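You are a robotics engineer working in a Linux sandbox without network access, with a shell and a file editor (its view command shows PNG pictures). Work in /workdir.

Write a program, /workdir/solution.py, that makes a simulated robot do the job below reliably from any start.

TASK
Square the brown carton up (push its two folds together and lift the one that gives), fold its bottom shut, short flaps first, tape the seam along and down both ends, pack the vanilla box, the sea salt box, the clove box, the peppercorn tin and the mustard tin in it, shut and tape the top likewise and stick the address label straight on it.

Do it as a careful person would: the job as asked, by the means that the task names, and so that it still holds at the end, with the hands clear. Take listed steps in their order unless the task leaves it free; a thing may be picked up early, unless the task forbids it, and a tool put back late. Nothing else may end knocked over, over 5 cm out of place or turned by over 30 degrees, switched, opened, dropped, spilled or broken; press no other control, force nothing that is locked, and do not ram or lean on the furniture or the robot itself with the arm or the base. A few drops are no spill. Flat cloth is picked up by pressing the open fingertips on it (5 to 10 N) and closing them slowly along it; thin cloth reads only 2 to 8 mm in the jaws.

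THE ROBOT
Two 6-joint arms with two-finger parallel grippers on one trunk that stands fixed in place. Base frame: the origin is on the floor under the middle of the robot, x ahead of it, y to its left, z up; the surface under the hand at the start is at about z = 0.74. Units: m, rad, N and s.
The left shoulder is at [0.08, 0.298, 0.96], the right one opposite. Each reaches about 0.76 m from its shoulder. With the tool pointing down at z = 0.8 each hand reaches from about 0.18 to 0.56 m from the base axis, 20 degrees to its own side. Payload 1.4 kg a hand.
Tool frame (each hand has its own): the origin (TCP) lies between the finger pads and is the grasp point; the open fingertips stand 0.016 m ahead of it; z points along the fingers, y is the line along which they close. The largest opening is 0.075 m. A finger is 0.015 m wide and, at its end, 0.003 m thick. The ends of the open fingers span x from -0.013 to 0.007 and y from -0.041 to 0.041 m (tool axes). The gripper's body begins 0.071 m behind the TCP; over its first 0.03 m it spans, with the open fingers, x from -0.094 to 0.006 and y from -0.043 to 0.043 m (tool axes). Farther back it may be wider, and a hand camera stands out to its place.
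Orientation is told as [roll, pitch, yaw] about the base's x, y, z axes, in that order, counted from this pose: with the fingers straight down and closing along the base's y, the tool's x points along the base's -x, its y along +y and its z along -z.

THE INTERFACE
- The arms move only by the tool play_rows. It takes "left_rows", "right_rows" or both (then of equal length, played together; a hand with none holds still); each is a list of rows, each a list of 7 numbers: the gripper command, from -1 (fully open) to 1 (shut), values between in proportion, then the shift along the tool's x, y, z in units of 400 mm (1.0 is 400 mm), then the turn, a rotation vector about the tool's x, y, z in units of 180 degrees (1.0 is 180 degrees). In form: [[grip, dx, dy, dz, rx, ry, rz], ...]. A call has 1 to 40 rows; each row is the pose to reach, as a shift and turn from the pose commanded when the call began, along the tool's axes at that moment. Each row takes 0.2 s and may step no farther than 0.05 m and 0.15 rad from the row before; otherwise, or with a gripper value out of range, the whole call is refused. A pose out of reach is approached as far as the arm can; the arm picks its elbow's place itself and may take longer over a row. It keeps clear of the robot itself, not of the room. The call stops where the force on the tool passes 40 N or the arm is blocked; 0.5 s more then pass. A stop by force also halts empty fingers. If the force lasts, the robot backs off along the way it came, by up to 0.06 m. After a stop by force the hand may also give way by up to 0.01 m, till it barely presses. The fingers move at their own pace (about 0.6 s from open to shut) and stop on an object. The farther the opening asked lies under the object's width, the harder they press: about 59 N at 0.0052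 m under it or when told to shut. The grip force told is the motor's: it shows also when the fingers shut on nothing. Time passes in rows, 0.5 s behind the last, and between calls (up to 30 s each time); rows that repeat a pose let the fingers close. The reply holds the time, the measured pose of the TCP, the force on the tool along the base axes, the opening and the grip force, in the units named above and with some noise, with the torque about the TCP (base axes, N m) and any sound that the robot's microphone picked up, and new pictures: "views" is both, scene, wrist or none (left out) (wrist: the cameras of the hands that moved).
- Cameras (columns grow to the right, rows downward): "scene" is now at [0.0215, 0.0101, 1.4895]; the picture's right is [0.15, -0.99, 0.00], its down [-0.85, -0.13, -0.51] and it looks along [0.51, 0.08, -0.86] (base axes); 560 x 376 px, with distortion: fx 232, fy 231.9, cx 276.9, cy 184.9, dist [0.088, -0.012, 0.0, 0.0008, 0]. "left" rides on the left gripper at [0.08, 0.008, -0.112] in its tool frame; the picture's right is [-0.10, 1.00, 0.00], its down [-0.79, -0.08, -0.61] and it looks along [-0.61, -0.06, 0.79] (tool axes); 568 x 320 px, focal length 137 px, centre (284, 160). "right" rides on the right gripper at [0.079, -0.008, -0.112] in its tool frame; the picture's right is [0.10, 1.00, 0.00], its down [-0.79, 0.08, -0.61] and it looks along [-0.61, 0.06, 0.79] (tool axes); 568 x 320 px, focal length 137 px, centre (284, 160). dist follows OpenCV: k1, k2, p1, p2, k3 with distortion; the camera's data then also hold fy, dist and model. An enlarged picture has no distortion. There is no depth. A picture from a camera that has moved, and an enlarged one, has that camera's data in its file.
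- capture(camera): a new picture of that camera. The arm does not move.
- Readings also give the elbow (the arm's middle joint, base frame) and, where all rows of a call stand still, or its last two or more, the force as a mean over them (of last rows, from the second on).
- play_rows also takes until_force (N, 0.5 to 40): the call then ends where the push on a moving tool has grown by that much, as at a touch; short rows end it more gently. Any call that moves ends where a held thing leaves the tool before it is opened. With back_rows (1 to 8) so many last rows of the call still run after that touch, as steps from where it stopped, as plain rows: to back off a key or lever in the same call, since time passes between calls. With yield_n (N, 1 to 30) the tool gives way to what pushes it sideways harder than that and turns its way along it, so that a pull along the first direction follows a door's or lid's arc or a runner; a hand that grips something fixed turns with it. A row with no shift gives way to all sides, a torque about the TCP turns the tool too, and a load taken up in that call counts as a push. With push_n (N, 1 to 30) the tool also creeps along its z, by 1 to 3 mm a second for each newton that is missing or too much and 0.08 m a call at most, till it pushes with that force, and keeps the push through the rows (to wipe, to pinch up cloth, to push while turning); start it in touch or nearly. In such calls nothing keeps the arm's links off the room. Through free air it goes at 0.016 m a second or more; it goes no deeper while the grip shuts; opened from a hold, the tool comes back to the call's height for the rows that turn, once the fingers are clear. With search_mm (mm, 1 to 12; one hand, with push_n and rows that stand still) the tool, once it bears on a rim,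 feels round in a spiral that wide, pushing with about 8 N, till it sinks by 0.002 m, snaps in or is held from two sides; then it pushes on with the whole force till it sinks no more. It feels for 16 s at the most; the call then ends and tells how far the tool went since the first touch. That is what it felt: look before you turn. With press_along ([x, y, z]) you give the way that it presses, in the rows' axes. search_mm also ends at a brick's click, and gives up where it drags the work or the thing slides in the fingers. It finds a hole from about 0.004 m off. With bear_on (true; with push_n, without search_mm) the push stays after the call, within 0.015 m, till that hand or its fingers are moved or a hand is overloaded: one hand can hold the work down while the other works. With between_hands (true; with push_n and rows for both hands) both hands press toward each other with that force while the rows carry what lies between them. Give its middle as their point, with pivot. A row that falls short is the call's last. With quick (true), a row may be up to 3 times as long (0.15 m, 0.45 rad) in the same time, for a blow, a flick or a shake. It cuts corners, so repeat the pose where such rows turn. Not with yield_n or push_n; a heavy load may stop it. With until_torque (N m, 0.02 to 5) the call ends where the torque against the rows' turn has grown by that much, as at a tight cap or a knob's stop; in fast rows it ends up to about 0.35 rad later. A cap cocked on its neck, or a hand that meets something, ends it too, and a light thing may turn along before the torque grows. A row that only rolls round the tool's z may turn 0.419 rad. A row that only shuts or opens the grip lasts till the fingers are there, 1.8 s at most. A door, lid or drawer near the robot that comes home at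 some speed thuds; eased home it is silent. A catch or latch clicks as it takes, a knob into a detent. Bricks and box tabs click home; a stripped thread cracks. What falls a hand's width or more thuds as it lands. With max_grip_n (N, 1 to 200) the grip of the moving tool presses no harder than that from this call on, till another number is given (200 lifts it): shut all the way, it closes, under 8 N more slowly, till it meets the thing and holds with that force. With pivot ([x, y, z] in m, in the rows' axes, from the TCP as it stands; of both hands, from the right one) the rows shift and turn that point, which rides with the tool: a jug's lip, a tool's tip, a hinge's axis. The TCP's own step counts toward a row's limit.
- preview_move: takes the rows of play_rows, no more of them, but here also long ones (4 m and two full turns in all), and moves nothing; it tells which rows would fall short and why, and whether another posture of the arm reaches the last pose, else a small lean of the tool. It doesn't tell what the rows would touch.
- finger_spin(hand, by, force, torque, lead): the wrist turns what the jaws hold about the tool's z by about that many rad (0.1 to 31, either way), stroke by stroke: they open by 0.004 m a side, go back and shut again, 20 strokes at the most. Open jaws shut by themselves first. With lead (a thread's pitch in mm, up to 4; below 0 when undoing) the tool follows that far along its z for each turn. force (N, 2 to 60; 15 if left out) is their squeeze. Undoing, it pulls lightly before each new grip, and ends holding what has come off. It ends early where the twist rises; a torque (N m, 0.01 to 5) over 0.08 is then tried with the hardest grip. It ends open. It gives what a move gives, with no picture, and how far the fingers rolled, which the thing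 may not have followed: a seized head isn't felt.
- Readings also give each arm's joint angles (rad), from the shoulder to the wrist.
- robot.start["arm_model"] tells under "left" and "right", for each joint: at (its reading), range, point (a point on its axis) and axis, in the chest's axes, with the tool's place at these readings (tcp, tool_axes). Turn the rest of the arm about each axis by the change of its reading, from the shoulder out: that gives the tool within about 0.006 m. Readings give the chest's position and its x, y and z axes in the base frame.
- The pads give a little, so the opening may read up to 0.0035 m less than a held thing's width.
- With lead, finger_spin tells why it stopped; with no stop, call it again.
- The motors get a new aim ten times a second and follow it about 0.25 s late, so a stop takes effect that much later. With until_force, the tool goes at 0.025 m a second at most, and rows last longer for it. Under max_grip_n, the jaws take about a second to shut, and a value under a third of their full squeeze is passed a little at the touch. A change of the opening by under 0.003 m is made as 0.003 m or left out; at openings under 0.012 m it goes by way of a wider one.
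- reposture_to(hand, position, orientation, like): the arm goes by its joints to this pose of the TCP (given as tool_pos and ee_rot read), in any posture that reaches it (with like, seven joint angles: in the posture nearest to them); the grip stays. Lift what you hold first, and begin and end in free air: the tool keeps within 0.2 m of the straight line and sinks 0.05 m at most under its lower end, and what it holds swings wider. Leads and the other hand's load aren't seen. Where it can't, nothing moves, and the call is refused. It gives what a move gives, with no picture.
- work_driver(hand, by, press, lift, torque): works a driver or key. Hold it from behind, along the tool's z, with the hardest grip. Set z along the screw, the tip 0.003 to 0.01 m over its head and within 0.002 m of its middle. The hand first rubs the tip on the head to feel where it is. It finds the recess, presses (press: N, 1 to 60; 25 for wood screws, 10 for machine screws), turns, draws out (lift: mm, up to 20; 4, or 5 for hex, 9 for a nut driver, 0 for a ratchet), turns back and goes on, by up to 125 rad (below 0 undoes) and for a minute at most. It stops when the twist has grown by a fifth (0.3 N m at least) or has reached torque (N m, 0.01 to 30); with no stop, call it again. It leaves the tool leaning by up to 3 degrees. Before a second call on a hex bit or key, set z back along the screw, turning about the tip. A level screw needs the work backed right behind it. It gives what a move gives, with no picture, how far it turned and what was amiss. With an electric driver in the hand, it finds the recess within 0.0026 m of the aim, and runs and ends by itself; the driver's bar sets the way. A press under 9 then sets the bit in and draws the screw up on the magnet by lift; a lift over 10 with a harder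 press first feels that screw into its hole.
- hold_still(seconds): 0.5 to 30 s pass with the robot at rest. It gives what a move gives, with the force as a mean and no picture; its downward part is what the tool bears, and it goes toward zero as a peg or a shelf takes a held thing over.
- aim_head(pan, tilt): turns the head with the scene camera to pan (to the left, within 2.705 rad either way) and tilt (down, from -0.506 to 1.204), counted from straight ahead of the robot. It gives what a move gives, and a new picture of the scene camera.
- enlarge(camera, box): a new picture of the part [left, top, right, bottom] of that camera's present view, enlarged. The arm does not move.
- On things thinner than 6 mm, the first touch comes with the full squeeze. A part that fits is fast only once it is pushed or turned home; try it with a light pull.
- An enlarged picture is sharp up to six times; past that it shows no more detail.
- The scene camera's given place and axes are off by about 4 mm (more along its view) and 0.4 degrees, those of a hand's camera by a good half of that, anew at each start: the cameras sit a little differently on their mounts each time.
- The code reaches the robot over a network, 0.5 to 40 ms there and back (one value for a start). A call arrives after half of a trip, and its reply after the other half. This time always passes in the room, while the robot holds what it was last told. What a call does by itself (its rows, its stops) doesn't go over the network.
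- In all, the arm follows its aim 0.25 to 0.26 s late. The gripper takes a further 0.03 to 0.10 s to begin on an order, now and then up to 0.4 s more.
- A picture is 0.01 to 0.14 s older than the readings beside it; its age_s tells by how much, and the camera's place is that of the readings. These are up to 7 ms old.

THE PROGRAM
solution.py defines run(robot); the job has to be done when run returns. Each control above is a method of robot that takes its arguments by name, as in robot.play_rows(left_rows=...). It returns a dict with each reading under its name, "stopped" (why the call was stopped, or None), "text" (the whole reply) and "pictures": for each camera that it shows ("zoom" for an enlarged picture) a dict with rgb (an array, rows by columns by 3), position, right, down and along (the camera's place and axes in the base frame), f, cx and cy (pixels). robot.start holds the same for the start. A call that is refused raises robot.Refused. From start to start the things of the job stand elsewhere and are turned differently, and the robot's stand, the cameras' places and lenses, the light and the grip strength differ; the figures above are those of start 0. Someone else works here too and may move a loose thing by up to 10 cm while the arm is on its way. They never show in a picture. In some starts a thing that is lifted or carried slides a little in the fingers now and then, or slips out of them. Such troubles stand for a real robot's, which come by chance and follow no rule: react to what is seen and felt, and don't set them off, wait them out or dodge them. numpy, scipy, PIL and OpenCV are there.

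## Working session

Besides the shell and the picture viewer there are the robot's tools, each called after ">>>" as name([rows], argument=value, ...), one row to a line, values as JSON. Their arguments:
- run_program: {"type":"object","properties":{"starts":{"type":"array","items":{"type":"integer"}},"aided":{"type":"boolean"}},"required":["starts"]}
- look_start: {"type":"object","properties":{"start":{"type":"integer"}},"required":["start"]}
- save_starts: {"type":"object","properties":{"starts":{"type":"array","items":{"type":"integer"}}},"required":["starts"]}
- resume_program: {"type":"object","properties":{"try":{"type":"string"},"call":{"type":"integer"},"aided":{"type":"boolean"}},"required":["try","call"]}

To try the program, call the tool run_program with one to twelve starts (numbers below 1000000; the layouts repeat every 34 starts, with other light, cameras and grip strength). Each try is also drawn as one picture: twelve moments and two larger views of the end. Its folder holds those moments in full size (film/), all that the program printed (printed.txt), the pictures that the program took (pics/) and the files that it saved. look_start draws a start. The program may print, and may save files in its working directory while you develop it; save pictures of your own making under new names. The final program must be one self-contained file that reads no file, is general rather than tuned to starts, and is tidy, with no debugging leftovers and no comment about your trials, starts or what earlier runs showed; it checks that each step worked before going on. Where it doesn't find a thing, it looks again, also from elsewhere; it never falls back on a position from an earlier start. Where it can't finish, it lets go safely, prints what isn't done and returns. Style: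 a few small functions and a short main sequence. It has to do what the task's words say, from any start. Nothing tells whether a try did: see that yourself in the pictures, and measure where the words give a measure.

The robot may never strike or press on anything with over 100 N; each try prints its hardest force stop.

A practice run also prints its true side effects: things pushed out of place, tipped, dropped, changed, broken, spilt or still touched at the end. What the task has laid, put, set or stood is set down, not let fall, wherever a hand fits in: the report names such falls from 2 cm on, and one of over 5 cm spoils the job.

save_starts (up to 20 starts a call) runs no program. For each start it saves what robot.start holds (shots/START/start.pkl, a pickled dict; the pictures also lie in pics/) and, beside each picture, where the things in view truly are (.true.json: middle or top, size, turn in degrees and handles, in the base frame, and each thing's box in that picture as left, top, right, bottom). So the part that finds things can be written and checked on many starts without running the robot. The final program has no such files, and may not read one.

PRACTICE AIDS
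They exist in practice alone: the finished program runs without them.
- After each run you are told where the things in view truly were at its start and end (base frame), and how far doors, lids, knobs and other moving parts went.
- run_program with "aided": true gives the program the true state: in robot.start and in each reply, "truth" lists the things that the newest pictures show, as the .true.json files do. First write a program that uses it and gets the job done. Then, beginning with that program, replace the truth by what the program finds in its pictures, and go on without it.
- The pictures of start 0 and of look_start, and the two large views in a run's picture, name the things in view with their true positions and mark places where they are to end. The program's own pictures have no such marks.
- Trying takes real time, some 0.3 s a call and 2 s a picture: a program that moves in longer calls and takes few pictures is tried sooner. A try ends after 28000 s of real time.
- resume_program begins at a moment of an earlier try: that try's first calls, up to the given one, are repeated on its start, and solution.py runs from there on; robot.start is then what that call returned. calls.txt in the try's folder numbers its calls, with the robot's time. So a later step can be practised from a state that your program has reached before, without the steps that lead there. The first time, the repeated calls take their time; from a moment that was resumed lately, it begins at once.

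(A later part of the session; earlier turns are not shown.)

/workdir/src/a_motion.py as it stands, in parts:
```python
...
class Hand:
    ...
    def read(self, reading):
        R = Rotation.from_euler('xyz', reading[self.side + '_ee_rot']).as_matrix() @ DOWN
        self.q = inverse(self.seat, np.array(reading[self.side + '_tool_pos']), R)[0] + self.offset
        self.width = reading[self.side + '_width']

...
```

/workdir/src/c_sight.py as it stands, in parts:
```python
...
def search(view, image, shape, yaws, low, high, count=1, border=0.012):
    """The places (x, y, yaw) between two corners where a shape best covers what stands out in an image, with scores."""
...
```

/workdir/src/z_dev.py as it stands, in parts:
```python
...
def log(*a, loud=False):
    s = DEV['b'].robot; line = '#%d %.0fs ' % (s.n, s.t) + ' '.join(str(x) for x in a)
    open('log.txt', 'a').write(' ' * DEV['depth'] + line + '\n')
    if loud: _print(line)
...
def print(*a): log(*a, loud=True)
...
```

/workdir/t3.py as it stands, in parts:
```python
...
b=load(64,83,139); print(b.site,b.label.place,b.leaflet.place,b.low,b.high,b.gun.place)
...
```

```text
truly, parts that move: brown carton back bottom flap turns from 90 (shut) to 0 (open) degrees: 0 at the start, 0 to 90.4 on the way, 90 at the end; brown carton back wall turns from 90 (shut) to 0 (open) degrees: 178 at the start, 45 to 178 on the way, 92.5 at the end; brown carton left wall turns from 90 (shut) to 0 (open) degrees: 2 at the start, 2 to 135 on the way, 87.5 at the end; brown carton left bottom flap turns from 90 (shut) to 0 (open) degrees: 0 at the start, 0 to 154 on the way, 89.7 at the end; brown carton left top flap turns from 90 (shut) to 0 (open) degrees: 0 at the start, -51.1 to 131.6 on the way, 89.7 at the end;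 brown carton front bottom flap turns from 90 (shut) to 0 (open) degrees: 0 at the start, 0 to 90.4 on the way, 90 at the end; brown carton front top flap turns from 90 (shut) to 0 (open) degrees: 0 at the start, -0.3 to 90.3 on the way, 89.7 at the end; brown carton back top flap turns from 90 (shut) to 0 (open) degrees: 0 at the start, -7.5 to 90.3 on the way, 90 at the end
#448 1102s Trying again: the right hand cannot reach [ 0.608 -0.107  0.916]
#449 1104s Trying again: the right hand cannot reach [ 0.608 -0.107  0.906]
#450 1106s Trying again: the right hand cannot reach [ 0.608 -0.107  0.906]
#451 1108s Trying again: the right hand cannot reach [ 0.608 -0.107  0.906]
#452 1109s Trying again: the right hand cannot reach [ 0.608 -0.107  0.906]
#566 1335s END cpu 117 TRUE[ 0.496 -0.035  0.792] y81.1 up+z tilt0 sh92.5 bot ?,?,?,? top 90,90,90,90

start 140: the program ran to its end; ended at 1289 s after 526 calls; force stops 0; side effects: none; picture: runs/067_start140/film.png
truly, at the start (base frame, m): vanilla box middle [0.662, 0.198, 0.753], turned -65.0 degrees; brown carton inside top [0.426, 0.112, 0.818], turned -95.0 degrees; sea salt box middle [0.665, 0.316, 0.76], turned -13.0 degrees; clove box middle [0.556, 0.336, 0.758], turned 65.0 degrees; peppercorn tin middle [0.58, 0.503, 0.76], turned 152.0 degrees; mustard tin middle [0.574, 0.229, 0.76], turned -180.0 degrees; address label middle [0.678, -0.262, 0.815], turned -80.0 degrees; brown carton back bottom flap middle [0.37, -0.034, 0.751], turned to 0.0 degrees (shut 90.0, open 0.0); brown carton front bottom flap middle [0.382, 0.115, 0.742], turned to 0.0 degrees (shut 90.0, open 0.0); brown carton left bottom flap middle [0.389, 0.145, 0.748], turned to 0.0 degrees (shut 90.0,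 open 0.0); brown carton back wall middle [0.459, -0.041, 0.751], turned to 178.0 degrees (shut 90.0, open 0.0); brown carton left wall middle [0.473, 0.138, 0.748], turned to 2.0 degrees (shut 90.0, open 0.0); brown carton back top flap middle [0.547, -0.049, 0.751], turned to 0.0 degrees (shut 90.0, open 0.0); brown carton left top flap middle [0.558, 0.131, 0.748], turned to 0.0 degrees (shut 90.0, open 0.0)
truly, at the end (base frame, m): brown carton middle [0.501, 0.057, 0.792], turned -9.0 degrees; vanilla box middle [0.464, 0.028, 0.76], turned -9.0 degrees; brown carton inside top [0.49, -0.019, 0.748], turned -9.0 degrees; sea salt box middle [0.434, -0.032, 0.767], turned -10.0 degrees; clove box middle [0.566, 0.005, 0.765], turned -9.0 degrees; peppercorn tin middle [0.555, -0.064, 0.767], turned 83.0 degrees; mustard tin middle [0.499, -0.039, 0.765], turned -82.0 degrees; address label middle [0.501, -0.049, 0.845], turned -99.0 degrees; brown carton back top flap middle [0.489, -0.058, 0.843], turned to 90.1 degrees (shut 90.0, open 0.0); brown carton back wall middle [0.483, -0.096, 0.792], turned to 92.0 degrees (shut 90.0, open 0.0); brown carton left top flap middle [0.424, -0.008, 0.839], turned to 89.8 degrees (shut 90.0, open 0.0); brown carton front top flap middle [0.495, 0.019, 0.843], turned to 90.1 degrees (shut 90.0, open 0.0); brown carton left wall middle [0.386, -0.003, 0.792], turned to 88.0 degrees (shut 90.0, open 0.0); brown carton right top flap middle [0.56, -0.032, 0.839], turned to 89.8 degrees (shut 90.0, open 0.0); brown carton back bottom flap middle [0.489, -0.058, 0.742], turned to 90.0 degrees (shut 90.0, open 0.0); brown carton left bottom flap middle [0.424, -0.008, 0.745], turned to 89.7 degrees (shut 90.0, open 0.0)
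truly, parts that move: brown carton back bottom flap turns from 90 (shut) to 0 (open) degrees: 0 at the start, 0 to 90.4 on the way, 90 at the end; brown carton front bottom flap turns from 90 (shut) to 0 (open) degrees: 0 at the start, 0 to 90.4 on the way, 90 at the end; brown carton left bottom flap turns from 90 (shut) to 0 (open) degrees: 0 at the start, 0 to 153.2 on the way, 89.7 at the end; brown carton back wall turns from 90 (shut) to 0 (open) degrees: 178 at the start, 45 to 178 on the way, 92 at the end; brown carton left wall turns from 90 (shut) to 0 (open) degrees: 2 at the start, 2 to 135 on the way, 88 at the end; brown carton back top flap turns from 90 (shut) to 0 (open) degrees: 0 at the start, -7.8 to 90.3 on the way, 90.1 at the end; brown carton left top flap turns from 90 (shut) to 0 (open) degrees: 0 at the start, -53.4 to 132.1 on the way, 89.8 at the end; brown carton front top flap turns from 90 (shut) to 0 (open) degrees: 0 at the start, 0 to 90.3 on the way, 90.1 at the end
#526 1289s END cpu 120 TRUE[ 0.489 -0.019  0.792] y81.3 up+z tilt0 sh92.0 bot ?,90,90,? top 90,90,90,90
```

```bash
cd /workdir; for s in 154 155 157; do echo == $s; a=$(grep -m1 " lay_out$" runs/067_start$s/log.txt | grep -o "#[0-9]*" | tr -d '#'); awk -v a=$a '{k=substr($1,2)+0; if(k>=a && k<=a+62) print}' runs/067_start$s/log.txt | grep -v " end \(slide\|lay_out\)" | cut -c1-200 | head -24; done
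```

```text
== 154
  #60 160s carton [  0.404   0.106 -41.705] sh175.6 high [ 0. -0. -0.  0.] met0.98  TRUE[0.415 0.108 0.819] y-41.7 up+y tilt0 sh178.0 bot 0,0,0,? top ?,?,0,-0
  #60 160s lay_out
   #61 160s carton [  0.404   0.106 -41.379] sh176.9 high [ 0. -0. -0.  0.] met0.97  TRUE[0.415 0.108 0.819] y-41.7 up+y tilt0 sh178.0 bot 0,0,0,? top ?,?,0,-0
   #61 160s slide .
   #75 182s carton [ 0.377  0.199 -8.01 ] sh177.4 high [ 0. -0. -0.  0.] met0.97  TRUE[0.387 0.202 0.819] y-8.1 up+y tilt0 sh178.0 bot 0,0,0,? top 0,0,?,?
   #75 182s slide .
   #88 204s carton [ 0.362  0.235 11.529] sh177.4 high [ 0. -0.  0.  0.] met0.98  TRUE[0.372 0.238 0.819] y11.6 up+y tilt0 sh178.0 bot 0,0,?,? top 0,0,?,?
  #88 204s open_tube 2.560758939488551 18
   #96 223s FAILED open_tube the folds did not give
   #96 223s end open_tube TRUE[0.37  0.249 0.819] y11.6 up+y tilt0 sh176.3 bot 0,0,?,0 top 0,0,0,?
  #96 223s FAILED square_up the folds did not give
  #96 223s end square_up TRUE[0.37  0.249 0.819] y11.6 up+y tilt0 sh176.3 bot 0,0,?,0 top 0,0,0,?
 #96 223s Trying again: the folds did not give
 #96 223s let_go False
  #102 232s end let_go TRUE[0.37  0.249 0.819] y12.0 up+y tilt0 sh176.3 bot 0,0,?,? top 0,0,?,?
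 #102 232s square_up .
  #103 232s carton [ 0.36   0.246 11.884] sh175.8 high [ 0. -0.  0.  0.] met0.98  TRUE[0.37  0.249 0.819] y12.0 up+y tilt0 sh176.3 bot 0,0,?,? top 0,0,?,?
  #103 232s lay_out
   #104 232s carton [ 0.36   0.246 11.969] sh176.3 high [ 0. -0. -0.  0.] met0.98  TRUE[0.37  0.249 0.819] y12.0 up+y tilt0 sh176.3 bot 0,0,?,? top 0,0,?,?
  #104 232s open_tube 3.7411242184040816 22
   #112 254s end open_tube TRUE[0.356 0.292 0.856] y9.2 up+y tilt24 sh130.3 bot ?,0,0,0 top 0,0,0,?
  #114 258s heard: thud
  #121 302s carton [ 0.345  0.247 -1.192] sh19.0 high [-0. -0. -7. -4.] met0.77  TRUE[0.356 0.374 0.846] y-1.6 up+y tilt17 sh161.9 bot 1,0,0,? top 1,-0,0,?
  #121 302s FAILED square_up the carton does not stay square
== 155
  #72 175s carton [  0.399   0.107 -26.019] sh176.2 high [ 0. -0. -0.  0.] met0.97  TRUE[0.399 0.107 0.819] y-26.1 up+y tilt0 sh178.0 bot 0,0,?,? top ?,0,0,?
  #72 175s lay_out
   #73 175s carton [  0.4     0.107 -25.919] sh177.1 high [ 0. -0. -0.  0.] met0.98  TRUE[0.399 0.107 0.819] y-26.1 up+y tilt0 sh178.0 bot 0,0,?,? top ?,0,0,?
   #73 175s slide .
   #86 196s carton [ 0.401  0.199 -1.029] sh176.9 high [ 0. -0. -0.  0.] met0.96  TRUE[0.401 0.199 0.819] y-1.1 up+y tilt0 sh178.0 bot 0,0,0,? top 0,0,?,?
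  #86 196s open_tube 3.121967851617569 18
   #94 215s FAILED open_tube the folds did not give
   #94 215s end open_tube TRUE[0.402 0.209 0.819] y-0.0 up+y tilt0 sh176.4 bot 0,0,0,? top 0,0,0,?
  #94 215s FAILED square_up the folds did not give
  #94 215s end square_up TRUE[0.402 0.209 0.819] y-0.0 up+y tilt0 sh176.4 bot 0,0,0,? top 0,0,0,?
 #94 215s Trying again: the folds did not give
 #94 215s let_go False
  #99 223s end let_go TRUE[0.402 0.208 0.819] y-0.2 up+y tilt0 sh176.3 bot 0,0,0,? top 0,0,?,?
 #99 223s square_up .
  #100 223s carton [ 0.403  0.208 -0.096] sh175.4 high [ 0. -0. -0.  0.] met0.98  TRUE[0.402 0.208 0.819] y-0.2 up+y tilt0 sh176.3 bot 0,0,0,? top 0,0,?,?
  #100 223s lay_out
   #101 223s carton [ 0.403  0.208 -0.049] sh175.9 high [ 0. -0. -0.  0.] met0.98  TRUE[0.402 0.208 0.819] y-0.2 up+y tilt0 sh176.3 bot 0,0,0,? top 0,0,?,?
  #101 223s open_tube 4.105334540122499 22
   #109 244s end open_tube TRUE[0.402 0.241 0.847] y-1.4 up+y tilt18 sh123.1 bot 0,0,0,-0 top ?,0,0,?
  #111 248s heard: thud
  #118 292s carton [0.414 0.241 0.72 ] sh89.1 high [ 0.  0. -0.  1.] met0.19  TRUE[0.419 0.435 0.819] y-6.5 up+y tilt0 sh159.8 bot ?,0,0,-0 top ?,?,0,-0
  #122 296s seek cart(-17,-124,-2)
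  #123 296s carton [ 0.406  0.314 -7.173] sh89.7 high [ 0. -0. -0.  1.] met0.33  TRUE[0.419 0.435 0.819] y-6.5 up+y tilt0 sh159.8 bot 1,0,0,-0 top ?,?,?,?
  #125 296s seek cart(1,1,-1)
== 157
  #68 176s carton [ 0.368 -0.003  8.87 ] sh177.6 high [ 0. -0. -0.  0.] met0.89  TRUE[ 0.368 -0.003  0.819] y8.9 up+y tilt0 sh178.0 bot 0,?,0,? top ?,0,0,?
  #68 176s lay_out
   #69 176s carton [ 0.369 -0.003  8.883] sh177.6 high [ 0. -0. -0.  0.] met0.89  TRUE[ 0.368 -0.003  0.819] y8.9 up+y tilt0 sh178.0 bot 0,?,0,? top ?,0,0,?
   #69 176s slide .
   #82 200s carton [ 0.397  0.137 20.066] sh177.5 high [ 0.  0. -0.  0.] met0.89  TRUE[0.397 0.138 0.819] y20.0 up+y tilt0 sh178.0 bot 0,0,0,? top 0,0,?,?
  #82 200s open_tube 2.5171632502042485 18
   #90 219s FAILED open_tube the folds did not give
   #90 219s end open_tube TRUE[0.395 0.147 0.819] y19.6 up+y tilt0 sh176.1 bot 0,0,0,? top 0,0,-0,?
  #90 219s FAILED square_up the folds did not give
  #90 219s end square_up TRUE[0.395 0.147 0.819] y19.6 up+y tilt0 sh176.1 bot 0,0,0,? top 0,0,-0,?
 #90 219s Trying again: the folds did not give
 #90 219s let_go False
  #95 227s end let_go TRUE[0.394 0.146 0.819] y19.8 up+y tilt0 sh178.0 bot 0,0,0,? top 0,0,?,?
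 #95 227s square_up .
  #96 227s carton [ 0.394  0.145 19.646] sh177.4 high [ 0.  0. -0.  0.] met0.90  TRUE[0.394 0.146 0.819] y19.8 up+y tilt0 sh178.0 bot 0,0,0,? top 0,0,?,?
  #96 227s lay_out
   #97 227s carton [ 0.395  0.145 19.692] sh177.6 high [ 0.  0. -0.  0.] met0.89  TRUE[0.394 0.146 0.819] y19.8 up+y tilt0 sh178.0 bot 0,0,0,? top 0,0,?,?
  #97 227s open_tube 2.4223259575018687 22
   #105 250s end open_tube TRUE[0.393 0.159 0.82 ] y17.5 up+y tilt0 sh86.0 bot 0,0,0,? top 0,0,-0,?
  #114 297s carton [ 0.397  0.157 18.401] sh87.8 high [ 0.  0. -1.  0.] met0.76  TRUE[0.396 0.158 0.819] y18.3 up+y tilt0 sh87.5 bot 0,0,0,0 top ?,0,-0,?
  #114 297s end square_up TRUE[0.396 0.158 0.819] y18.3 up+y tilt0 sh87.5 bot 0,0,0,0 top ?,0,-0,?
 #114 297s roll_over True
  #115 297s carton [ 0.396  0.157 18.438] sh88.1 high [ 0.  0. -1.  0.] met0.77  TRUE[0.396 0.158 0.819] y18.3 up+y tilt0 sh87.5 bot 0,0,0,0 top ?,0,-0,?
  #115 297s lift_to_site carton 0
```

```bash
cd /workdir && cat > sq.py <<'E'
import sys,re,glob,numpy as np
np.set_printoptions(precision=0,suppress=True,linewidth=200)
# every open_tube: hands in the true carton's frame at each move
for f in sorted(sum([glob.glob('runs/%s'%a) for a in sys.argv[1:]],[])):
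    L=open(f+'/log.txt').read().split('\n'); M={int(l.split()[0][1:]):l for l in open(f+'/moves.txt')}
    for i,l in enumerate(L):
        m=re.search(r'#(\d+) \d+s open_tube ([\d.]+) (\d+)',l)
        if not m: continue
        a=int(m[1]); e=next(x for x in L[i+1:] if 'end open_tube' in x); z=int(re.search(r'#(\d+)',e)[1]); bad='FAILED' in L[L.index(e,i)-1]
        out=[]
        for n in range(a+3,z+1):
            if n not in M: continue
            t=re.findall(r'TRUE\[([^\]]*)\] y([-\d.]+) \S+ tilt(\d+) sh([\d.]+)',M[n])
            if not t: continue
            c=np.array([float(x) for x in t[0][0].split()]); y=np.radians(float(t[0][1])); R=np.array([[np.cos(y),-np.sin(y),0],[np.sin(y),np.cos(y),0],[0,0,1]])
            P=[np.array([float(x) for x in re.findall(h+r'\[([^\]]*)\]',M[n])[0].split()]) for h in 'LR']; F=[np.array([float(x) for x in s.split()]) for s in re.findall(r'F\[([^\]]*)\]',M[n])]
            c[2]=.74; out.append('%d L%s R%s F%s%s t%s sh%s'%(n,(P[0]-c)@R*1e3,(P[1]-c)@R*1e3,F[0]@R,F[1]@R,t[0][2],t[0][3]))
        print(f[5:],m[3],'BAD' if bad else 'ok',t and t[0][:2]); 
        for o in out[1:]: print('    ',o)
E
python sq.py 067_start154 067_start155 067_start157 067_start160 067_start167 | cut -c1-150
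```

```text
067_start154 18 BAD ('0.37  0.249 0.819', '11.6')
     92 L[ -7. 116.  -1.] R[  -8. -268.   11.] F[0. 0. 2.][-1. -2.  6.] t0 sh178.0
     93 L[ -7. 107.  -1.] R[  -8. -249.   14.] F[0. 2. 4.][-3. -5.  1.] t0 sh178.0
     94 L[ -7. 104.  -1.] R[  -8. -251.   14.] F[1. 6. 3.][-1. -7.  2.] t0 sh178.0
     95 L[ -8. 104.  -1.] R[  -8. -228.   87.] F[0. 6. 2.][-0. -9.  1.] t0 sh148.8
     96 L[ -6. 105.  -1.] R[  -8. -251.   17.] F[-1.  2.  2.][-1. -3.  2.] t0 sh176.3
067_start154 22 ok ('0.356 0.292 0.856', '9.2')
     108 L[ -7. 114.  -1.] R[  -5. -266.   11.] F[0. 0. 4.][-3. -1.  6.] t0 sh176.3
     109 L[ -6. 108.  -1.] R[  -4. -248.   13.] F[1. 1. 4.][ 2. -6.  2.] t0 sh175.4
     110 L[ -8. 104.  -1.] R[  -5. -248.   13.] F[-0.  4.  5.][ 0. -8.  2.] t0 sh175.5
     111 L[ -7. 105.  -1.] R[  -9. -202.   89.] F[-2.  5.  5.][ 0. -4. -2.] t0 sh136.0
     112 L[-5. 67. -1.] R[  -7. -138.  130.] F[-1.  1.  3.][-7. -7.  0.] t24 sh130.3
067_start154 25 ok ('0.359 0.377 0.842', '-2.7')
     130 L[ -2. -26.  32.] R[ -15. -112.   74.] F[0. 0. 7.][-2. -3.  0.] t12 sh178.0
     131 L[  3. -34.  26.] R[ -16. -110.   50.] F[ 0.  1. 16.][0. 0. 1.] t14 sh178.0
     132 L[  3. -34.  26.] R[-23. -78.  67.] F[ 0.  0. 16.][-3. -5.  1.] t14 sh178.0
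     133 L[  3. -45.  27.] R[-16. -59.  79.] F[ 4.  4. 11.][-1. -2.  0.] t13 sh178.0
     134 L[  6. -41.  26.] R[ -10. -206.  130.] F[ 2.  0. 13.][ 2.  4. -1.] t12 sh178.0
067_start155 18 BAD ('0.402 0.209 0.819', '-0.0')
     90 L[  3. 113.  -1.] R[  -1. -269.    6.] F[-2. -0.  2.][-1. -2.  4.] t0 sh178.0
     91 L[  4. 103.  -2.] R[  -0. -251.    8.] F[-0.  2.  3.][-1. -4.  1.] t0 sh178.0
     92 L[  3. 102.  -1.] R[   0. -251.    9.] F[1. 6. 3.][-2. -7.  1.] t0 sh178.0
     93 L[  4. 102.  -1.] R[   1. -228.   83.] F[-1.  6.  2.][ -1. -10.   2.] t0 sh148.5
     94 L[  4. 102.  -1.] R[   0. -252.   12.] F[-1.  3.  3.][-1. -5.  2.] t0 sh176.4
067_start155 22 ok ('0.402 0.241 0.847', '-1.4')
     105 L[  5. 111.  -1.] R[   2. -268.    7.] F[0. 0. 1.][0. 0. 1.] t0 sh176.3
     106 L[  5. 104.  -2.] R[   2. -250.    9.] F[0. 1. 2.][-2. -5.  1.] t0 sh175.1
     107 L[  5. 102.  -1.] R[   2. -250.    9.] F[0. 7. 3.][-4. -8.  1.] t0 sh175.2
     108 L[  4. 102.  -1.] R[   0. -222.   88.] F[-2.  6.  2.][ -1. -10.   1.] t0 sh143.3
     109 L[ 3. 78. -2.] R[   0. -139.  124.] F[-0.  1.  3.][-2. -7.  1.] t18 sh123.1
067_start155 25 BAD ('0.402 0.241 0.847', '-1.4')
067_start155 18 BAD ('0.402 0.241 0.847', '-1.4')
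067_start155 22 BAD ('0.402 0.241 0.847', '-1.4')
067_start157 18 BAD ('0.395 0.147 0.819', '19.6')
     86 L[ -1. 112.   1.] R[   2. -268.    7.] F[ 1. -0.  3.][ 1. -1.  4.] t0 sh178.0
     87 L[ -3. 105.   1.] R[   3. -251.    9.] F[1. 2. 2.][ 2. -5.  0.] t0 sh178.0
     88 L[ -3. 103.   1.] R[   2. -250.    9.] F[2. 6. 0.][-2. -5.  0.] t0 sh178.0
     89 L[-4. 86.  1.] R[   1. -254.   86.] F[-1.  7.  2.][  0. -11.   0.] t11 sh175.6
     90 L[ -4. 103.   1.] R[   2. -251.   14.] F[-1.  4.  2.][-0. -3.  1.] t0 sh176.1
067_start157 22 ok ('0.393 0.159 0.82 ', '17.5')
     101 L[ -0. 114.  -1.] R[   2. -267.    7.] F[0. 0. 2.][-2. -0.  4.] t0 sh178.0
     102 L[ -2. 104.  -2.] R[   3. -251.    9.] F[1. 2. 2.][-3. -2.  1.] t0 sh178.0
     103 L[ -1. 103.  -1.] R[   3. -250.    9.] F[-3.  5.  2.][ 3. -5.  0.] t0 sh178.0
     104 L[ -1. 104.  -2.] R[   2. -220.   92.] F[-0.  5.  1.][-1. -8.  1.] t0 sh144.5
     105 L[ -2. 108.  -3.] R[  0. -92. 153.] F[1. 4. 1.][-4. -2.  4.] t0 sh86.0
067_start160 18 ok ('0.461 0.058 0.82 ', '-2.8')
     90 L[-10. 110.   0.] R[ -11. -270.    7.] F[0. 0. 3.][ 0. -1.  5.] t0 sh178.0
     91 L[-14.  97.   0.] R[ -11. -257.    8.] F[1. 1. 3.][ 3. -4. -2.] t0 sh178.0
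     92 L[-14.  94.   1.] R[ -11. -256.    8.] F[-0.  6.  2.][ 2. -6. -1.] t0 sh178.0
     93 L[-13.  94.   0.] R[ -10. -222.   97.] F[1. 7. 3.][ 0. -8.  2.] t0 sh141.6
     94 L[-14.  99.   0.] R[-10. -96. 153.] F[1. 2. 3.][-2. -2.  4.] t1 sh85.2
067_start167 18 ok ('0.424 0.166 0.82 ', '-1.9')
     102 L[  0. 109.   0.] R[  -3. -270.    8.] F[-3. -1.  2.][-1. -1.  4.] t0 sh178.0
     103 L[  1. 100.  -1.] R[  -3. -256.    9.] F[-1.  1.  1.][ 0. -4.  2.] t0 sh178.0
     104 L[ 0. 98.  0.] R[  -3. -256.    9.] F[-1.  6.  2.][-1. -6.  2.] t0 sh178.0
     105 L[  1. 100.  -1.] R[  -2. -226.   90.] F[-1.  6.  1.][ 1. -9.  0.] t0 sh145.1
     106 L[  1. 103.  -3.] R[ -1. -98. 153.] F[-0.  2.  2.][-4. -2.  6.] t0 sh86.7
```

```bash
cd /workdir && python sq.py '064_*' '066_*' '067_*' | python -c "
import sys,re
blk=[]
def out(b):
    if not b: return
    r=[]
    for l in b[1:]:
        m=re.search(r'L\[(.*?)\] R\[(.*?)\] F.*t(\d+) sh([\d.]+)',l); R=[float(x) for x in m[2].split()]; L=[float(x) for x in m[1].split()]
        import math; a=math.radians(180-float(m[4])); r.append('%3.0f/t%s(%3.0f,%3.0f)'%(180-float(m[4]),m[3],R[1]+105+150*math.cos(a),R[2]-2-150*math.sin(a)))
    print(b[0].strip().replace('start','').replace(\"'\",''),*r[2:])
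for l in sys.stdin:
    if l[0]!=' ': out(blk); blk=[]
    blk.append(l)
out(blk)"
```

```text
064_100 18 ok (0.444 0.013 0.82 , -4.9)   2/t0(  5,  2)  42/t0(  4,  1)  95/t1(  1,  1)
064_74 18 ok (0.376 0.078 0.82 , 21.7)   2/t0( 10,  3)  40/t0(  8,  2)  94/t1(  5,  2)
064_76 18 ok (0.387 0.071 0.82 , 8.4)   2/t0(  4,  1)  39/t0(  5,  1)  95/t1(  1,  2)
064_79 18 ok ( 0.43 -0.04  0.82, -0.2)   2/t0(  3,  3)  41/t0(  4,  3)  95/t1(  0,  3)
064_80 18 BAD ( 0.402 -0.015  0.82 , 0.3)   2/t0(  7,  6)   2/t12( 10, 89)   2/t1( 16,  9)
064_80 22 ok ( 0.403 -0.002  0.82 , 0.6)   2/t0(  6,  5)  41/t0(  7,  3)  95/t1(  5,  4)
064_82 18 ok ( 0.453 -0.003  0.82 , -2.9)   2/t0(  5,  1)  40/t0(  6,  1)  94/t1(  3,  0)
064_83 18 BAD (0.406 0.021 0.819, 1.4)   2/t0( 38, 29)   2/t0( 97,116)   2/t0( 52, 32)
064_83 22 BAD (0.405 0.02  0.819, 1.2)   2/t0( 39, 30)   2/t0( 99,115)   2/t0( 55, 32)
064_83 25 BAD (0.404 0.017 0.819, 1.6)   2/t0( 38, 29)   2/t0( 97,115)   2/t0( 52, 32)
064_83 18 BAD (0.404 0.017 0.819, 1.3)   2/t0( 36, 28)   2/t0( 96,114)   2/t0( 52, 30)
064_83 22 BAD (0.403 0.014 0.819, 1.5)   2/t0( 38, 28)   2/t0( 98,114)   2/t0( 53, 32)
064_85 18 ok (0.429 0.011 0.82 , 8.1)   2/t0(  6, -1)  41/t0(  6, -2)  96/t1(  1, -0)
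064_88 18 ok (0.433 0.067 0.82 , 7.8)   2/t0(  9, -0)  40/t0(  9, -0)  93/t1(  6,  0)
064_94 18 ok ( 0.42  -0.012  0.82 , 3.8)   2/t0(  9, -0)  41/t0(  9, -1)  95/t1(  4,  1)
064_95 18 BAD ( 0.319 -0.088  0.819, -2.2)   2/t0( 15,  9)
064_95 22 ok (0.396 0.039 0.824, 16.7)   2/t0( 15, 11)  38/t1( 17, 14)  82/t2( 19, 19)
066_105 18 ok (0.387 0.141 0.82 , 17.6)   2/t0(  6,  2)  39/t0(  5,  2)  94/t1(  1,  1)
066_70 18 ok (0.461 0.055 0.82 , 2.9)   2/t0(  4,  2)  40/t0(  5,  3)  93/t1(  2,  2)
066_75 18 ok ( 0.412 -0.027  0.82 , 1.8)   2/t0(  4,  4)  40/t0(  5,  3)  94/t1(  1,  2)
066_82 18 BAD ( 0.486 -0.045  0.822, -9.5)   2/t0(  4,  3)   2/t13( -2, 84)   2/t2( 29, 12)
066_82 22 ok ( 0.499 -0.022  0.82 , -15.4)   2/t0(  5, -0)  35/t0(  4, -0)  94/t1(  2,  0)
066_83 18 ok ( 0.364 -0.027  0.821, 1.2)   2/t1( 15,  9)  39/t0( 15,  8)  94/t1( 10,  9)
066_84 18 ok (0.39  0.071 0.82 , 8.6)   2/t0(  1,  1)  41/t0(  2,  1)  94/t1( -1,  0)
066_88 18 ok (0.416 0.087 0.82 , 9.1)   2/t0(  9,  1)  40/t0( 10, -0)  94/t0(  8, -1)
066_93 18 ok (0.451 0.004 0.82 , -5.1)   2/t0( 15,  7)  36/t0( 17,  6)  95/t1( 12,  7)
066_94 18 ok ( 0.429 -0.017  0.82 , -0.9)   2/t0(  7, -1)  42/t0(  7, -2)  95/t1(  4, -1)
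066_95 18 ok (0.38  0.044 0.82 , 11.5)   2/t0(  7,  3)  41/t0(  7,  2)  95/t1(  1,  3)
066_96 18 ok (0.463 0.142 0.82 , -9.8)   2/t0(  3,  1)  34/t0(  4,  2)  95/t1(  1,  2)
067_140 18 ok (0.475 0.118 0.82 , -8.0)   2/t0(  5,  1)  35/t0(  7,  2)  92/t1(  4,  0)
067_149 18 ok (0.452 0.032 0.82 , 0.5)   2/t0( 13,  7)  34/t0( 16,  7)  95/t1( 11,  8)
067_154 18 BAD (0.37  0.249 0.819, 11.6)   2/t0(  4,  7)  31/t0(  5,  7)   4/t0(  4,  5)
067_154 22 ok (0.356 0.292 0.856, 9.2)   4/t0(  7, -1)  44/t0( 11,-17)  50/t24( 64, 14)
067_154 25 ok (0.359 0.377 0.842, -2.7)   2/t14(177, 60)   2/t13(196, 72)   2/t12( 49,123)
067_155 18 BAD (0.402 0.209 0.819, -0.0)   2/t0(  4,  2)  32/t0(  5,  3)   4/t0(  3,  1)
067_155 22 ok (0.402 0.241 0.847, -1.4)   5/t0(  4, -6)  37/t0(  3, -4)  57/t18( 48, -4)
067_155 25 BAD (0.402 0.241 0.847, -1.4)
067_155 18 BAD (0.402 0.241 0.847, -1.4)
067_155 22 BAD (0.402 0.241 0.847, -1.4)
067_157 18 BAD (0.395 0.147 0.819, 19.6)   2/t0(  5,  2)   4/t11(  1, 72)   4/t0(  4,  2)
067_157 22 ok (0.393 0.159 0.82 , 17.5)   2/t0(  5,  2)  36/t0(  7,  3)  94/t0(  3,  1)
067_159 18 ok ( 0.438 -0.027  0.82 , -3.2)   2/t0(  3,  1)  40/t0(  1,  2)  95/t1( -1,  3)
067_160 18 ok (0.461 0.058 0.82 , -2.8)   2/t0( -1,  1)  38/t0(  1,  2)  95/t1( -4,  2)
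067_165 18 ok (0.409 0.036 0.821, -1.6)   2/t0(  7, -0)  39/t0(  7,  1)  96/t1(  4,  2)
067_166 18 ok (0.439 0.003 0.82 , -0.8)   2/t0(  1,  2)  43/t0(  1,  2)  95/t1( -2,  2)
067_167 18 ok (0.424 0.166 0.82 , -1.9)   2/t0( -1,  2)  35/t0(  2,  2)  93/t0( -2,  1)
067_169 18 ok (0.418 0.166 0.82 , -1.2)   2/t0(  7,  3)  34/t0(  9,  3)  94/t0(  4,  2)
```

```bash
cd /workdir && grep -h calibrated runs/067_*/log.txt runs/066_*/log.txt | cut -c1-210; grep -v "^ *#[0-9]* [0-9]*s \(end\|heard\)" runs/067_start149/log.txt | sed -n 1,105p | cut -c1-175
```

```text
 #39 78s calibrated cart [ 0.469  0.107 -4.615] tape(-1,4,0) addr(-5,1,0) vani(-3,-1,0) sea (-3,-0,0) clov(-2,-1,0) pepp(-2,-1,0) must(-3,0,0) [ 0.1  0.3  1.1 -0.1 -0.1 -1.1] [-0.2  0.7 -0.6  0.7 -1.2  0.6]
 #37 75s calibrated cart [ 0.481  0.021 -0.616] tape(-3,3,1) addr(-4,0,-1) vani(4,0,-0) sea (4,-1,-1) clov(2,-2,-1) pepp(2,2,0) must(4,0,0) [ 1.3 -1.1  0.3 -2.8  2.8 -1.2] [-0.5 -0.1 -0.8  1.9 -0.3 -3. ]
 #37 70s calibrated cart [  0.405   0.106 -41.486] tape(-9,0,-0) addr(-9,-1,-0) vani(-10,-3,-0) sea (-9,-3,-2) clov(-10,-4,0) pepp(-9,-3,0) must(-11,-5,0) [-0.1 -0.1 -0.6  4.1  0.3 -2.3] [0.2 0.7 0.6 2.1 0.7 0.
 #39 76s calibrated cart [  0.401   0.107 -25.873] tape(5,-0,-0) addr(2,1,0) vani(1,-2,-0) sea (-0,-1,1) clov(0,-1,-0) pepp(0,-3,0) must(-0,-2,0) [ 0.2 -0.  -1.6 -1.7  1.3 -1.3] [-0.2  0.4 -1.1  0.8 -1.1 -0.8]
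 #35 73s calibrated cart [ 0.369 -0.004  8.95 ] tape(-0,3,1) addr(-1,1,0) vani(-1,-3,0) sea (0,-1,-1) clov(-1,-2,0) pepp(0,-3,0) must(-2,-1,0) [-0.5 -0.1 -0.6 -1.7 -0.4 -3.1] [-0.  -0.1 -0.5  3.1 -0.2 -1.2]
 #36 76s calibrated cart [ 0.511 -0.037 -4.128] tape(-8,3,0) addr(-10,2,-1) vani(-6,-0,-0) sea (-7,-1,1) clov(-6,0,0) pepp(-8,1,0) must(-7,0,0) [-0.1  0.8 -0.4  0.1 -0.3  0.4] [-0.4  0.8  0.2  4.8 -1.2 -0. ]
 #38 78s calibrated cart [  0.519   0.07  -18.658] tape(-12,-1,0) addr(-15,-3,-0) vani(-10,-4,-0) sea (-13,-5,0) clov(-14,-7,-2) pepp(-11,-6,0) must(-10,-5,0) [-0.1  0.6 -0.   4.7 -0.2 -0.5] [ 0.5  0.9 -1.7  3.
 #36 72s calibrated cart [ 0.45   0.01  25.468] tape(-4,4,-0) addr(-3,3,-0) vani(-4,3,0) sea (-4,3,-0) clov(-2,2,0) pepp(-4,3,0) must(-2,3,0) [-0.2  0.6 -0.5  1.9 -0.6  5.4] [ 0.6  0.6 -1.  -3.3  0.2  3.5]
 #38 77s calibrated cart [ 0.437 -0.009 -0.003] tape(-5,-1,1) addr(-5,-1,0) vani(-6,-4,1) sea (-5,-3,-0) clov(-6,-2,-0) pepp(-5,-4,0) must(-4,-5,0) [-0.3  0.6 -1.2  1.5 -1.8 -2.3] [0.3 0.4 0.5 1.2 0.7 0.1]
 #37 74s calibrated cart [ 0.449  0.09  -8.744] tape(-5,1,0) addr(-6,-1,-1) vani(-0,-2,-0) sea (-0,-5,-0) clov(-4,-4,0) pepp(-0,-4,0) must(-2,-5,0) [ 0.2  0.8 -0.5 -0.5  1.8 -1.2] [ 0.1  0.9 -0.6  0.6  0.3 -1.4
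 #39 76s calibrated cart [  0.42   -0.009 -17.936] tape(3,6,0) addr(1,5,-0) vani(3,1,-1) sea (3,2,-0) clov(3,3,1) pepp(2,2,0) must(3,1,0) [-0.1  0.6 -0.5 -2.3 -1.3  3.7] [ 0.2 -0.1  0.6 -1.6  2.4 -0.5]
 #37 74s calibrated cart [ 0.361 -0.005 13.39 ] tape(-9,2,0) addr(-8,-0,0) vani(-7,-3,0) sea (-5,-1,-0) clov(-6,-2,-1) pepp(-7,-1,0) must(-5,-4,0) [ 0.2  0.2 -0.   4.  -0.9 -2.5] [-0.   0.4  1.  -0.3  0.5 -1.4]
 #40 81s calibrated cart [0.458 0.047 4.351] tape(-3,6,-0) addr(-5,3,-0) vani(-1,0,-1) sea (-0,0,-1) clov(-1,0,-1) pepp(-2,0,0) must(1,3,0) [ 0.2  1.3 -0.5 -0.9  0.9  0.4] [ 0.1  0.5 -0.4 -3.4 -0.3  5. ]
 #37 75s calibrated cart [ 0.393 -0.085 73.56 ] tape(6,3,-0) addr(2,3,0) vani(-3,1,0) sea (-1,0,1) clov(-3,-2,-0) pepp(-1,-2,0) must(-2,-2,0) [ 0.2  0.4 -0.1  0.5  0.5  1.8] [ 0.  -0.   0.6  2.5  0.3  0.8]
 #37 75s calibrated cart [ 0.441  0.124 -5.639] tape(2,5,1) addr(2,2,-0) vani(2,-0,0) sea (1,0,0) clov(2,1,0) pepp(2,1,0) must(3,0,0) [-0.2  0.3  0.2 -1.  -0.5 -1.9] [ 0.3  0.  -0.3 -0.1  0.9 -1.3]
 #36 74s calibrated cart(62,41,-37) tape(-6,6,0) addr(-7,3,0) vani(-6,1,0) sea (-6,3,0) clov(-4,1,0) pepp(-8,2,0) must(-6,2,0) [-0.   0.2 -0.4  1.1 -0.6  1.7] [-0.4 -0.2 -0.   0.9 -0.9  3.4]
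 #37 74s calibrated cart [ 0.417 -0.004  5.745] tape(-3,4,1) addr(-3,2,0) vani(-3,-2,-0) sea (-4,-1,1) clov(-4,-2,-1) pepp(-5,-2,0) must(-4,-3,0) [-0.   0.3 -0.3  2.6 -1.3 -0.2] [ 0.4 -0.4  1.7 -5.2  1.4 -0.8]
 #37 72s calibrated cart [  0.383   0.018 -15.142] tape(-8,-3,2) addr(-11,-3,0) vani(-8,-4,-0) sea (-9,-4,-0) clov(-9,-5,1) pepp(-10,-6,0) must(-9,-5,0) [-0.3 -0.1  0.1  3.7  0.   2.8] [-0.1  0.5  0.2  2.2  0.3
 #37 76s calibrated cart [ 0.404  0.107 16.389] tape(-13,10,1) addr(-16,8,0) vani(-11,4,0) sea (-11,5,-0) clov(-11,5,-1) pepp(-13,3,0) must(-10,5,0) [ 0.1  0.1  0.4  4.4 -0.6  0.3] [-0.   0.2  0.1  3.4  0.4 -0.
 #39 74s calibrated cart [  0.44   -0.03  -24.932] tape(-1,6,2) addr(-2,3,-0) vani(-3,2,-0) sea (-1,2,-0) clov(-2,2,0) pepp(-3,-1,0) must(-4,1,0) [-0.4  0.1 -0.7 -0.2 -2.5  3.9] [-0.1 -0.3  0.1  1.4 -0.4  1.5]
 #37 77s calibrated cart [ 0.416 -0.021  5.09 ] tape(-2,4,0) addr(-4,3,1) vani(-6,1,0) sea (-5,1,0) clov(-7,-0,-0) pepp(-6,-1,0) must(-7,-2,0) [-0.   0.1 -1.   0.3 -0.5 -0.3] [-0.4 -0.1 -0.5  3.8 -2.1 -1.7]
 #38 70s calibrated cart(-7,2,1) tape(-5,7,1) addr(-7,6,1) vani(-10,2,-0) sea (-8,1,0) clov(-9,3,-1) pepp(-10,2,0) must(-10,2,0) [-0.3  0.1 -0.3  1.8 -1.9 -2.1] [ 0.  -0.5  0.5  0.8 -1.1 -1. ]
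 #39 78s calibrated cart [  0.482   0.097 -31.465] tape(-3,6,1) addr(-4,3,-0) vani(-7,1,-0) sea (-4,2,-0) clov(-4,2,0) pepp(-5,2,0) must(-4,2,0) [-0.4  0.2 -0.1  0.3 -0.7  3.6] [-0.   0.7 -1.  -2.1 -0.1  1.4]
#0 0s prepare
 #0 0s survey
  #6 7s seek tape(10,6,1) addr(9,3,0)
  #7 7s seek must(6,2,0) pepp(6,1,0) clov(6,3,-0) sea (5,3,0) vani(5,1,0)
 #7 7s calibrate .
 #37 75s calibrated cart [ 0.481  0.021 -0.616] tape(-3,3,1) addr(-4,0,-1) vani(4,0,-0) sea (4,-1,-1) clov(2,-2,-1) pepp(2,2,0) must(4,0,0) [ 1.3 -1.1  0.3 -2.8  2.8 -1.2] [-0
 #37 75s make_room .
  #37 75s shift mustard tin .
   #37 75s pick mustard tin/left .
    #40 97s sight True must(16,-5,0) met0.74
   #45 108s lay mustard tin/left . 0.073 .
  #47 111s shift clove box .
   #47 111s pick clove box/left .
    #50 124s sight True clov(8,-10,1) met0.38
   #55 135s lay clove box/left . 0.062 .
  #57 138s shift peppercorn tin .
   #57 138s pick peppercorn tin/left .
    #60 147s sight True pepp(13,-13,0) met0.95
   #65 158s lay peppercorn tin/left . 0.073 .
#67 161s square_carton
 #67 161s square_up .
  #70 171s carton [ 0.481  0.021 -0.735] sh177.4 high [ 0. -0.  0.  0.] met0.92  TRUE[0.48  0.02  0.819] y0.1 up+y tilt0 sh178.0 bot 0,0,0,? top ?,?,0,?
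  #70 171s lay_out
   #71 171s carton [ 0.481  0.021 -0.711] sh177.5 high [ 0. -0.  0.  0.] met0.92  TRUE[0.48  0.02  0.819] y0.1 up+y tilt0 sh178.0 bot 0,0,0,? top ?,?,0,?
   #71 171s slide .
   #84 192s carton [ 0.447  0.02  -0.352] sh177.2 high [ 0. -0.  0.  0.] met0.94  TRUE[0.446 0.018 0.819] y0.5 up+y tilt0 sh178.0 bot 0,0,0,? top ?,?,0,?
  #84 192s open_tube 2.7944764166147706 18
  #102 262s carton [0.453 0.024 0.856] sh87.5 high [ 0.  0. -1. -0.] met0.89  TRUE[0.452 0.024 0.819] y1.5 up+y tilt0 sh87.5 bot ?,-0,0,0 top ?,-0,?,?
 #102 262s roll_over True
  #103 262s carton [0.453 0.024 0.837] sh87.5 high [ 0.  0. -1.  0.] met0.90  TRUE[0.452 0.024 0.819] y1.5 up+y tilt0 sh87.5 bot ?,-0,0,0 top ?,-0,?,?
  #103 262s lift_to_site carton 0
   #112 286s carton [0.422 0.007 1.286] sh91.6 high [ 0. -0. -2.  0.] met0.86  TRUE[0.422 0.007 0.819] y2.1 up+y tilt0 sh92.0 bot ?,-0,0,0 top ?,-0,?,0
  #112 286s lift_to_site carton 90
   #121 316s carton [ 0.405  0.005 -0.987] sh95.6 high [-0.  0.  3.  9.] met0.20  TRUE[ 0.344 -0.     0.819] y0.5 up+y tilt0 sh93.5 bot ?,0,-0,0 top ?,-0,0,0
   #141 417s FAILED lift_to_site the carton does not look as it should
  #141 417s FAILED roll_over the carton does not look as it should
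 #141 417s Trying again: the carton does not look as it should
 #141 417s let_go False
 #146 453s roll_over True
  #147 453s carton [ 0.408  0.017 -0.282] sh99.5 high [ 0.  0. -2.  0.] met0.54  TRUE[ 0.344 -0.     0.819] y0.5 up+y tilt0 sh93.5 bot ?,0,-0,0 top ?,-0,0,0
  #150 458s seek cart [ 0.345 -0.003 -0.218]
  #151 458s carton [ 0.344 -0.002 -0.366] sh92.1 high [ 0. -0. -2.  0.] met0.77  
  #151 458s lift_to_site carton 0
   #160 483s carton [ 0.424  0.005 -0.639] sh89.4 high [ 0. -0. -1.  0.] met0.87  TRUE[0.423 0.006 0.819] y0.2 up+y tilt0 sh90.3 bot ?,1,-0,0 top ?,-0,?,0
  #160 483s lift_to_site carton 90
   #169 513s carton [ 0.427  0.003 -1.052] sh86.4 high [-0. -1.  0.  3.] met0.26  TRUE[0.405 0.008 0.819] y-0.5 up+y tilt0 sh92.3 bot ?,1,-0,0 top ?,-0,?,0
   #174 517s seek cart [ 0.378 -0.014 -1.533]
   #175 517s carton [ 0.367  0.008 -1.245] sh89.6 high [-6.  0.  2.  9.] met0.32  
   #184 551s FAILED lift_to_site the carton does not look as it should
  #184 551s FAILED roll_over the carton does not look as it should
 #184 551s Trying again: the carton does not look as it should
 #184 551s let_go False
 #189 583s roll_over True
  #190 583s carton [ 0.406  0.008 -1.199] sh91.7 high [ 0. -0. -1.  0.] met0.85  TRUE[0.405 0.008 0.819] y-0.5 up+y tilt0 sh92.3 bot ?,1,-0,0 top ?,-0,?,0
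  #190 583s lift_to_site carton 90
   #199 612s carton [ 0.426  0.003 -3.476] sh93.5 high [ 1.  1.  2. -0.] met0.92  TRUE[ 0.424 -0.003  0.866] y-2.8 up-z tilt0 sh86.4 bot 1,1,?,0 top ?,-0,?,0
#199 612s shut_bottom
 #199 612s shut_flaps 150 60
  #199 612s fold_short_flaps 150 60
   #199 612s roll_over True
    #200 612s carton [ 0.426  0.003 -3.529] sh93.6 high [ 1.  1.  2. -0.] met0.90  TRUE[ 0.424 -0.003  0.866] y-2.8 up-z tilt0 sh86.4 bot 1,1,?,0 top ?,-0,?,0
  #211 691s fold_long_flaps
   #211 691s steer [ 0.49   0.015 65.   ]
    #214 697s carton [ 0.426  0.007 -3.546] sh90.2 high [ 2. 83.  1. 83.] met0.91  TRUE[0.424 0.005 0.866] y-2.9 up-z tilt0 sh89.9 bot 1,92,?,93 top ?,-0,?,0
    #214 697s spin [ 0.478  0.013 52.   ] .
    #223 717s carton [ 0.476  0.023 50.286] sh88.0 high [ 0. 88.  1. 83.] met0.87  TRUE[0.473 0.025 0.866] y51.1 up-z tilt0 sh91.9 bot 1,92,-0,93 top ?,-0,?,?
    #223 717s spin [ 0.49   0.015 65.   ] .
    #232 735s carton [ 0.491  0.015 64.867] sh87.6 high [ 2. 89. -0. 83.] met0.91  TRUE[0.488 0.017 0.866] y65.6 up-z tilt0 sh92.5 bot 1,92,2,? top 0,-0,?,?
   #232 735s fold_together .
    #243 748s FAILED fold_together the left hand is held up
   #247 756s carton [ 0.493  0.018 66.998] sh87.1 high [ 5. 89. -3. 83.] met0.15  TRUE[ 0.454 -0.057  0.866] y66.5 up-z tilt0 sh92.6 bot 29,92,14,93 top 1,?,?,?
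   #247 756s carton [ 0.49   0.016 67.601] sh86.5 high [ 2. 87. -6. 83.] met0.16  TRUE[ 0.454 -0.057  0.866] y66.5 up-z tilt0 sh92.6 bot 29,92,14,93 top 1,?,?,?
   #247 756s carton [ 0.492  0.018 66.778] sh87.2 high [12. 88. -0. 83.] met0.15  TRUE[ 0.454 -0.057  0.866] y66.5 up-z tilt0 sh92.6 bot 29,92,14,93 top 1,?,?,?
   #247 756s carton [ 0.51   0.032 58.217] sh87.8 high [15. 86. 18. 83.] met0.10  TRUE[ 0.454 -0.057  0.866] y66.5 up-z tilt0 sh92.6 bot 29,92,14,93 top 1,?,?,?
   #247 756s carton [ 0.493  0.02  66.587] sh87.3 high [54. 87. -2. 83.] met0.14  TRUE[ 0.454 -0.057  0.866] y66.5 up-z tilt0 sh92.6 bot 29,92,14,93 top 1,?,?,?
   #247 756s carton [ 0.503  0.028 61.576] sh88.1 high [54. 92. 29. 83.] met0.11  TRUE[ 0.454 -0.057  0.866] y66.5 up-z tilt0 sh92.6 bot 29,92,14,93 top 1,?,?,?
   #247 756s carton [ 0.495  0.02  64.143] sh87.9 high [54. 90. 55. 83.] met0.14  TRUE[ 0.454 -0.057  0.866] y66.5 up-z tilt0 sh92.6 bot 29,92,14,93 top 1,?,?,?
   #250 761s seek cart [ 0.456 -0.057 65.832]
   #251 761s carton [ 0.456 -0.057 65.973] sh87.2 high [13. 88.  1. 83.] met0.71  
   #251 761s carton [ 0.456 -0.057 65.975] sh87.2 high [13. 88.  1. 83.] met0.71  
   #251 761s carton [ 0.456 -0.057 65.958] sh87.2 high [13. 88.  1. 83.] met0.71  
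   #251 761s carton [ 0.456 -0.057 65.907] sh87.4 high [13. 89. 27. 83.] met0.87  
   #251 761s carton [ 0.464 -0.055 65.945] sh87.1 high [52. 95.  3. 78.] met0.55  
   #251 761s carton [ 0.458 -0.057 65.682] sh87.5 high [50. 91. 27. 83.] met0.64  
   #251 761s carton [ 0.463 -0.056 65.734] sh87.6 high [52. 95. 53. 83.] met0.65  
   #251 761s FAILED fold_long_flaps the left hand is held up
  #251 761s FAILED shut_flaps the left hand is held up
 #251 761s Trying again: the left hand is held up
 #251 761s let_go False
 #256 770s shut_flaps 150 60
  #256 770s fold_long_flaps
   #256 770s steer [ 0.49   0.015 65.   ]
    #257 770s carton [ 0.456 -0.057 65.935] sh87.3 high [13. 89. 27. 83.] met0.85  TRUE[ 0.454 -0.057  0.866] y66.5 up-z tilt0 sh92.6 bot 29,92,14,93 top 1,?,?,?
    #257 770s spin [ 0.49   0.015 65.   ] .
    #266 787s carton [ 0.494  0.015 64.519] sh87.6 high [14. 90. 29. 83.] met0.87  TRUE[0.49  0.016 0.866] y65.2 up-z tilt0 sh92.6 bot 29,92,14,? top 1,-0,?,?
   #266 787s fold_together .
   #288 843s carton [ 0.491  0.004 64.974] sh87.8 high [53. 91. 55. 83.] met0.89  TRUE[0.486 0.005 0.866] y65.8 up-z tilt0 sh92.6 bot 53,92,53,? top 1,-0,?,?
   #288 843s carton [ 0.49   0.003 65.001] sh87.7 high [-0. 91.  0. 83.] met0.67  TRUE[0.486 0.005 0.866] y65.8 up-z tilt0 sh92.6 bot 53,92,53,? top 1,-0,?,?
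   #288 843s carton [ 0.49   0.004 64.981] sh87.7 high [26. 91. -0. 83.] met0.78  TRUE[0.486 0.005 0.866] y65.8 up-z tilt0 sh92.6 bot 53,92,53,? top 1,-0,?,?
   #288 843s carton [ 0.49   0.004 64.985] sh87.8 high [26. 91. 16. 83.] met0.82  TRUE[0.486 0.005 0.866] y65.8 up-z tilt0 sh92.6 bot 53,92,53,? top 1,-0,?,?
   #288 843s carton [ 0.491  0.004 64.979] sh87.8 high [53. 91.  0. 83.] met0.78  TRUE[0.486 0.005 0.866] y65.8 up-z tilt0 sh92.6 bot 53,92,53,? top 1,-0,?,?
   #288 843s carton [ 0.491  0.004 64.981] sh87.8 high [53. 91. 26. 83.] met0.83  TRUE[0.486 0.005 0.866] y65.8 up-z tilt0 sh92.6 bot 53,92,53,? top 1,-0,?,?
   #288 843s carton [ 0.491  0.004 64.974] sh87.8 high [53. 91. 55. 83.] met0.89  TRUE[0.486 0.005 0.866] y65.8 up-z tilt0 sh92.6 bot 53,92,53,? top 1,-0,?,?
#288 843s tape_carton
 #288 843s tape_seam
```

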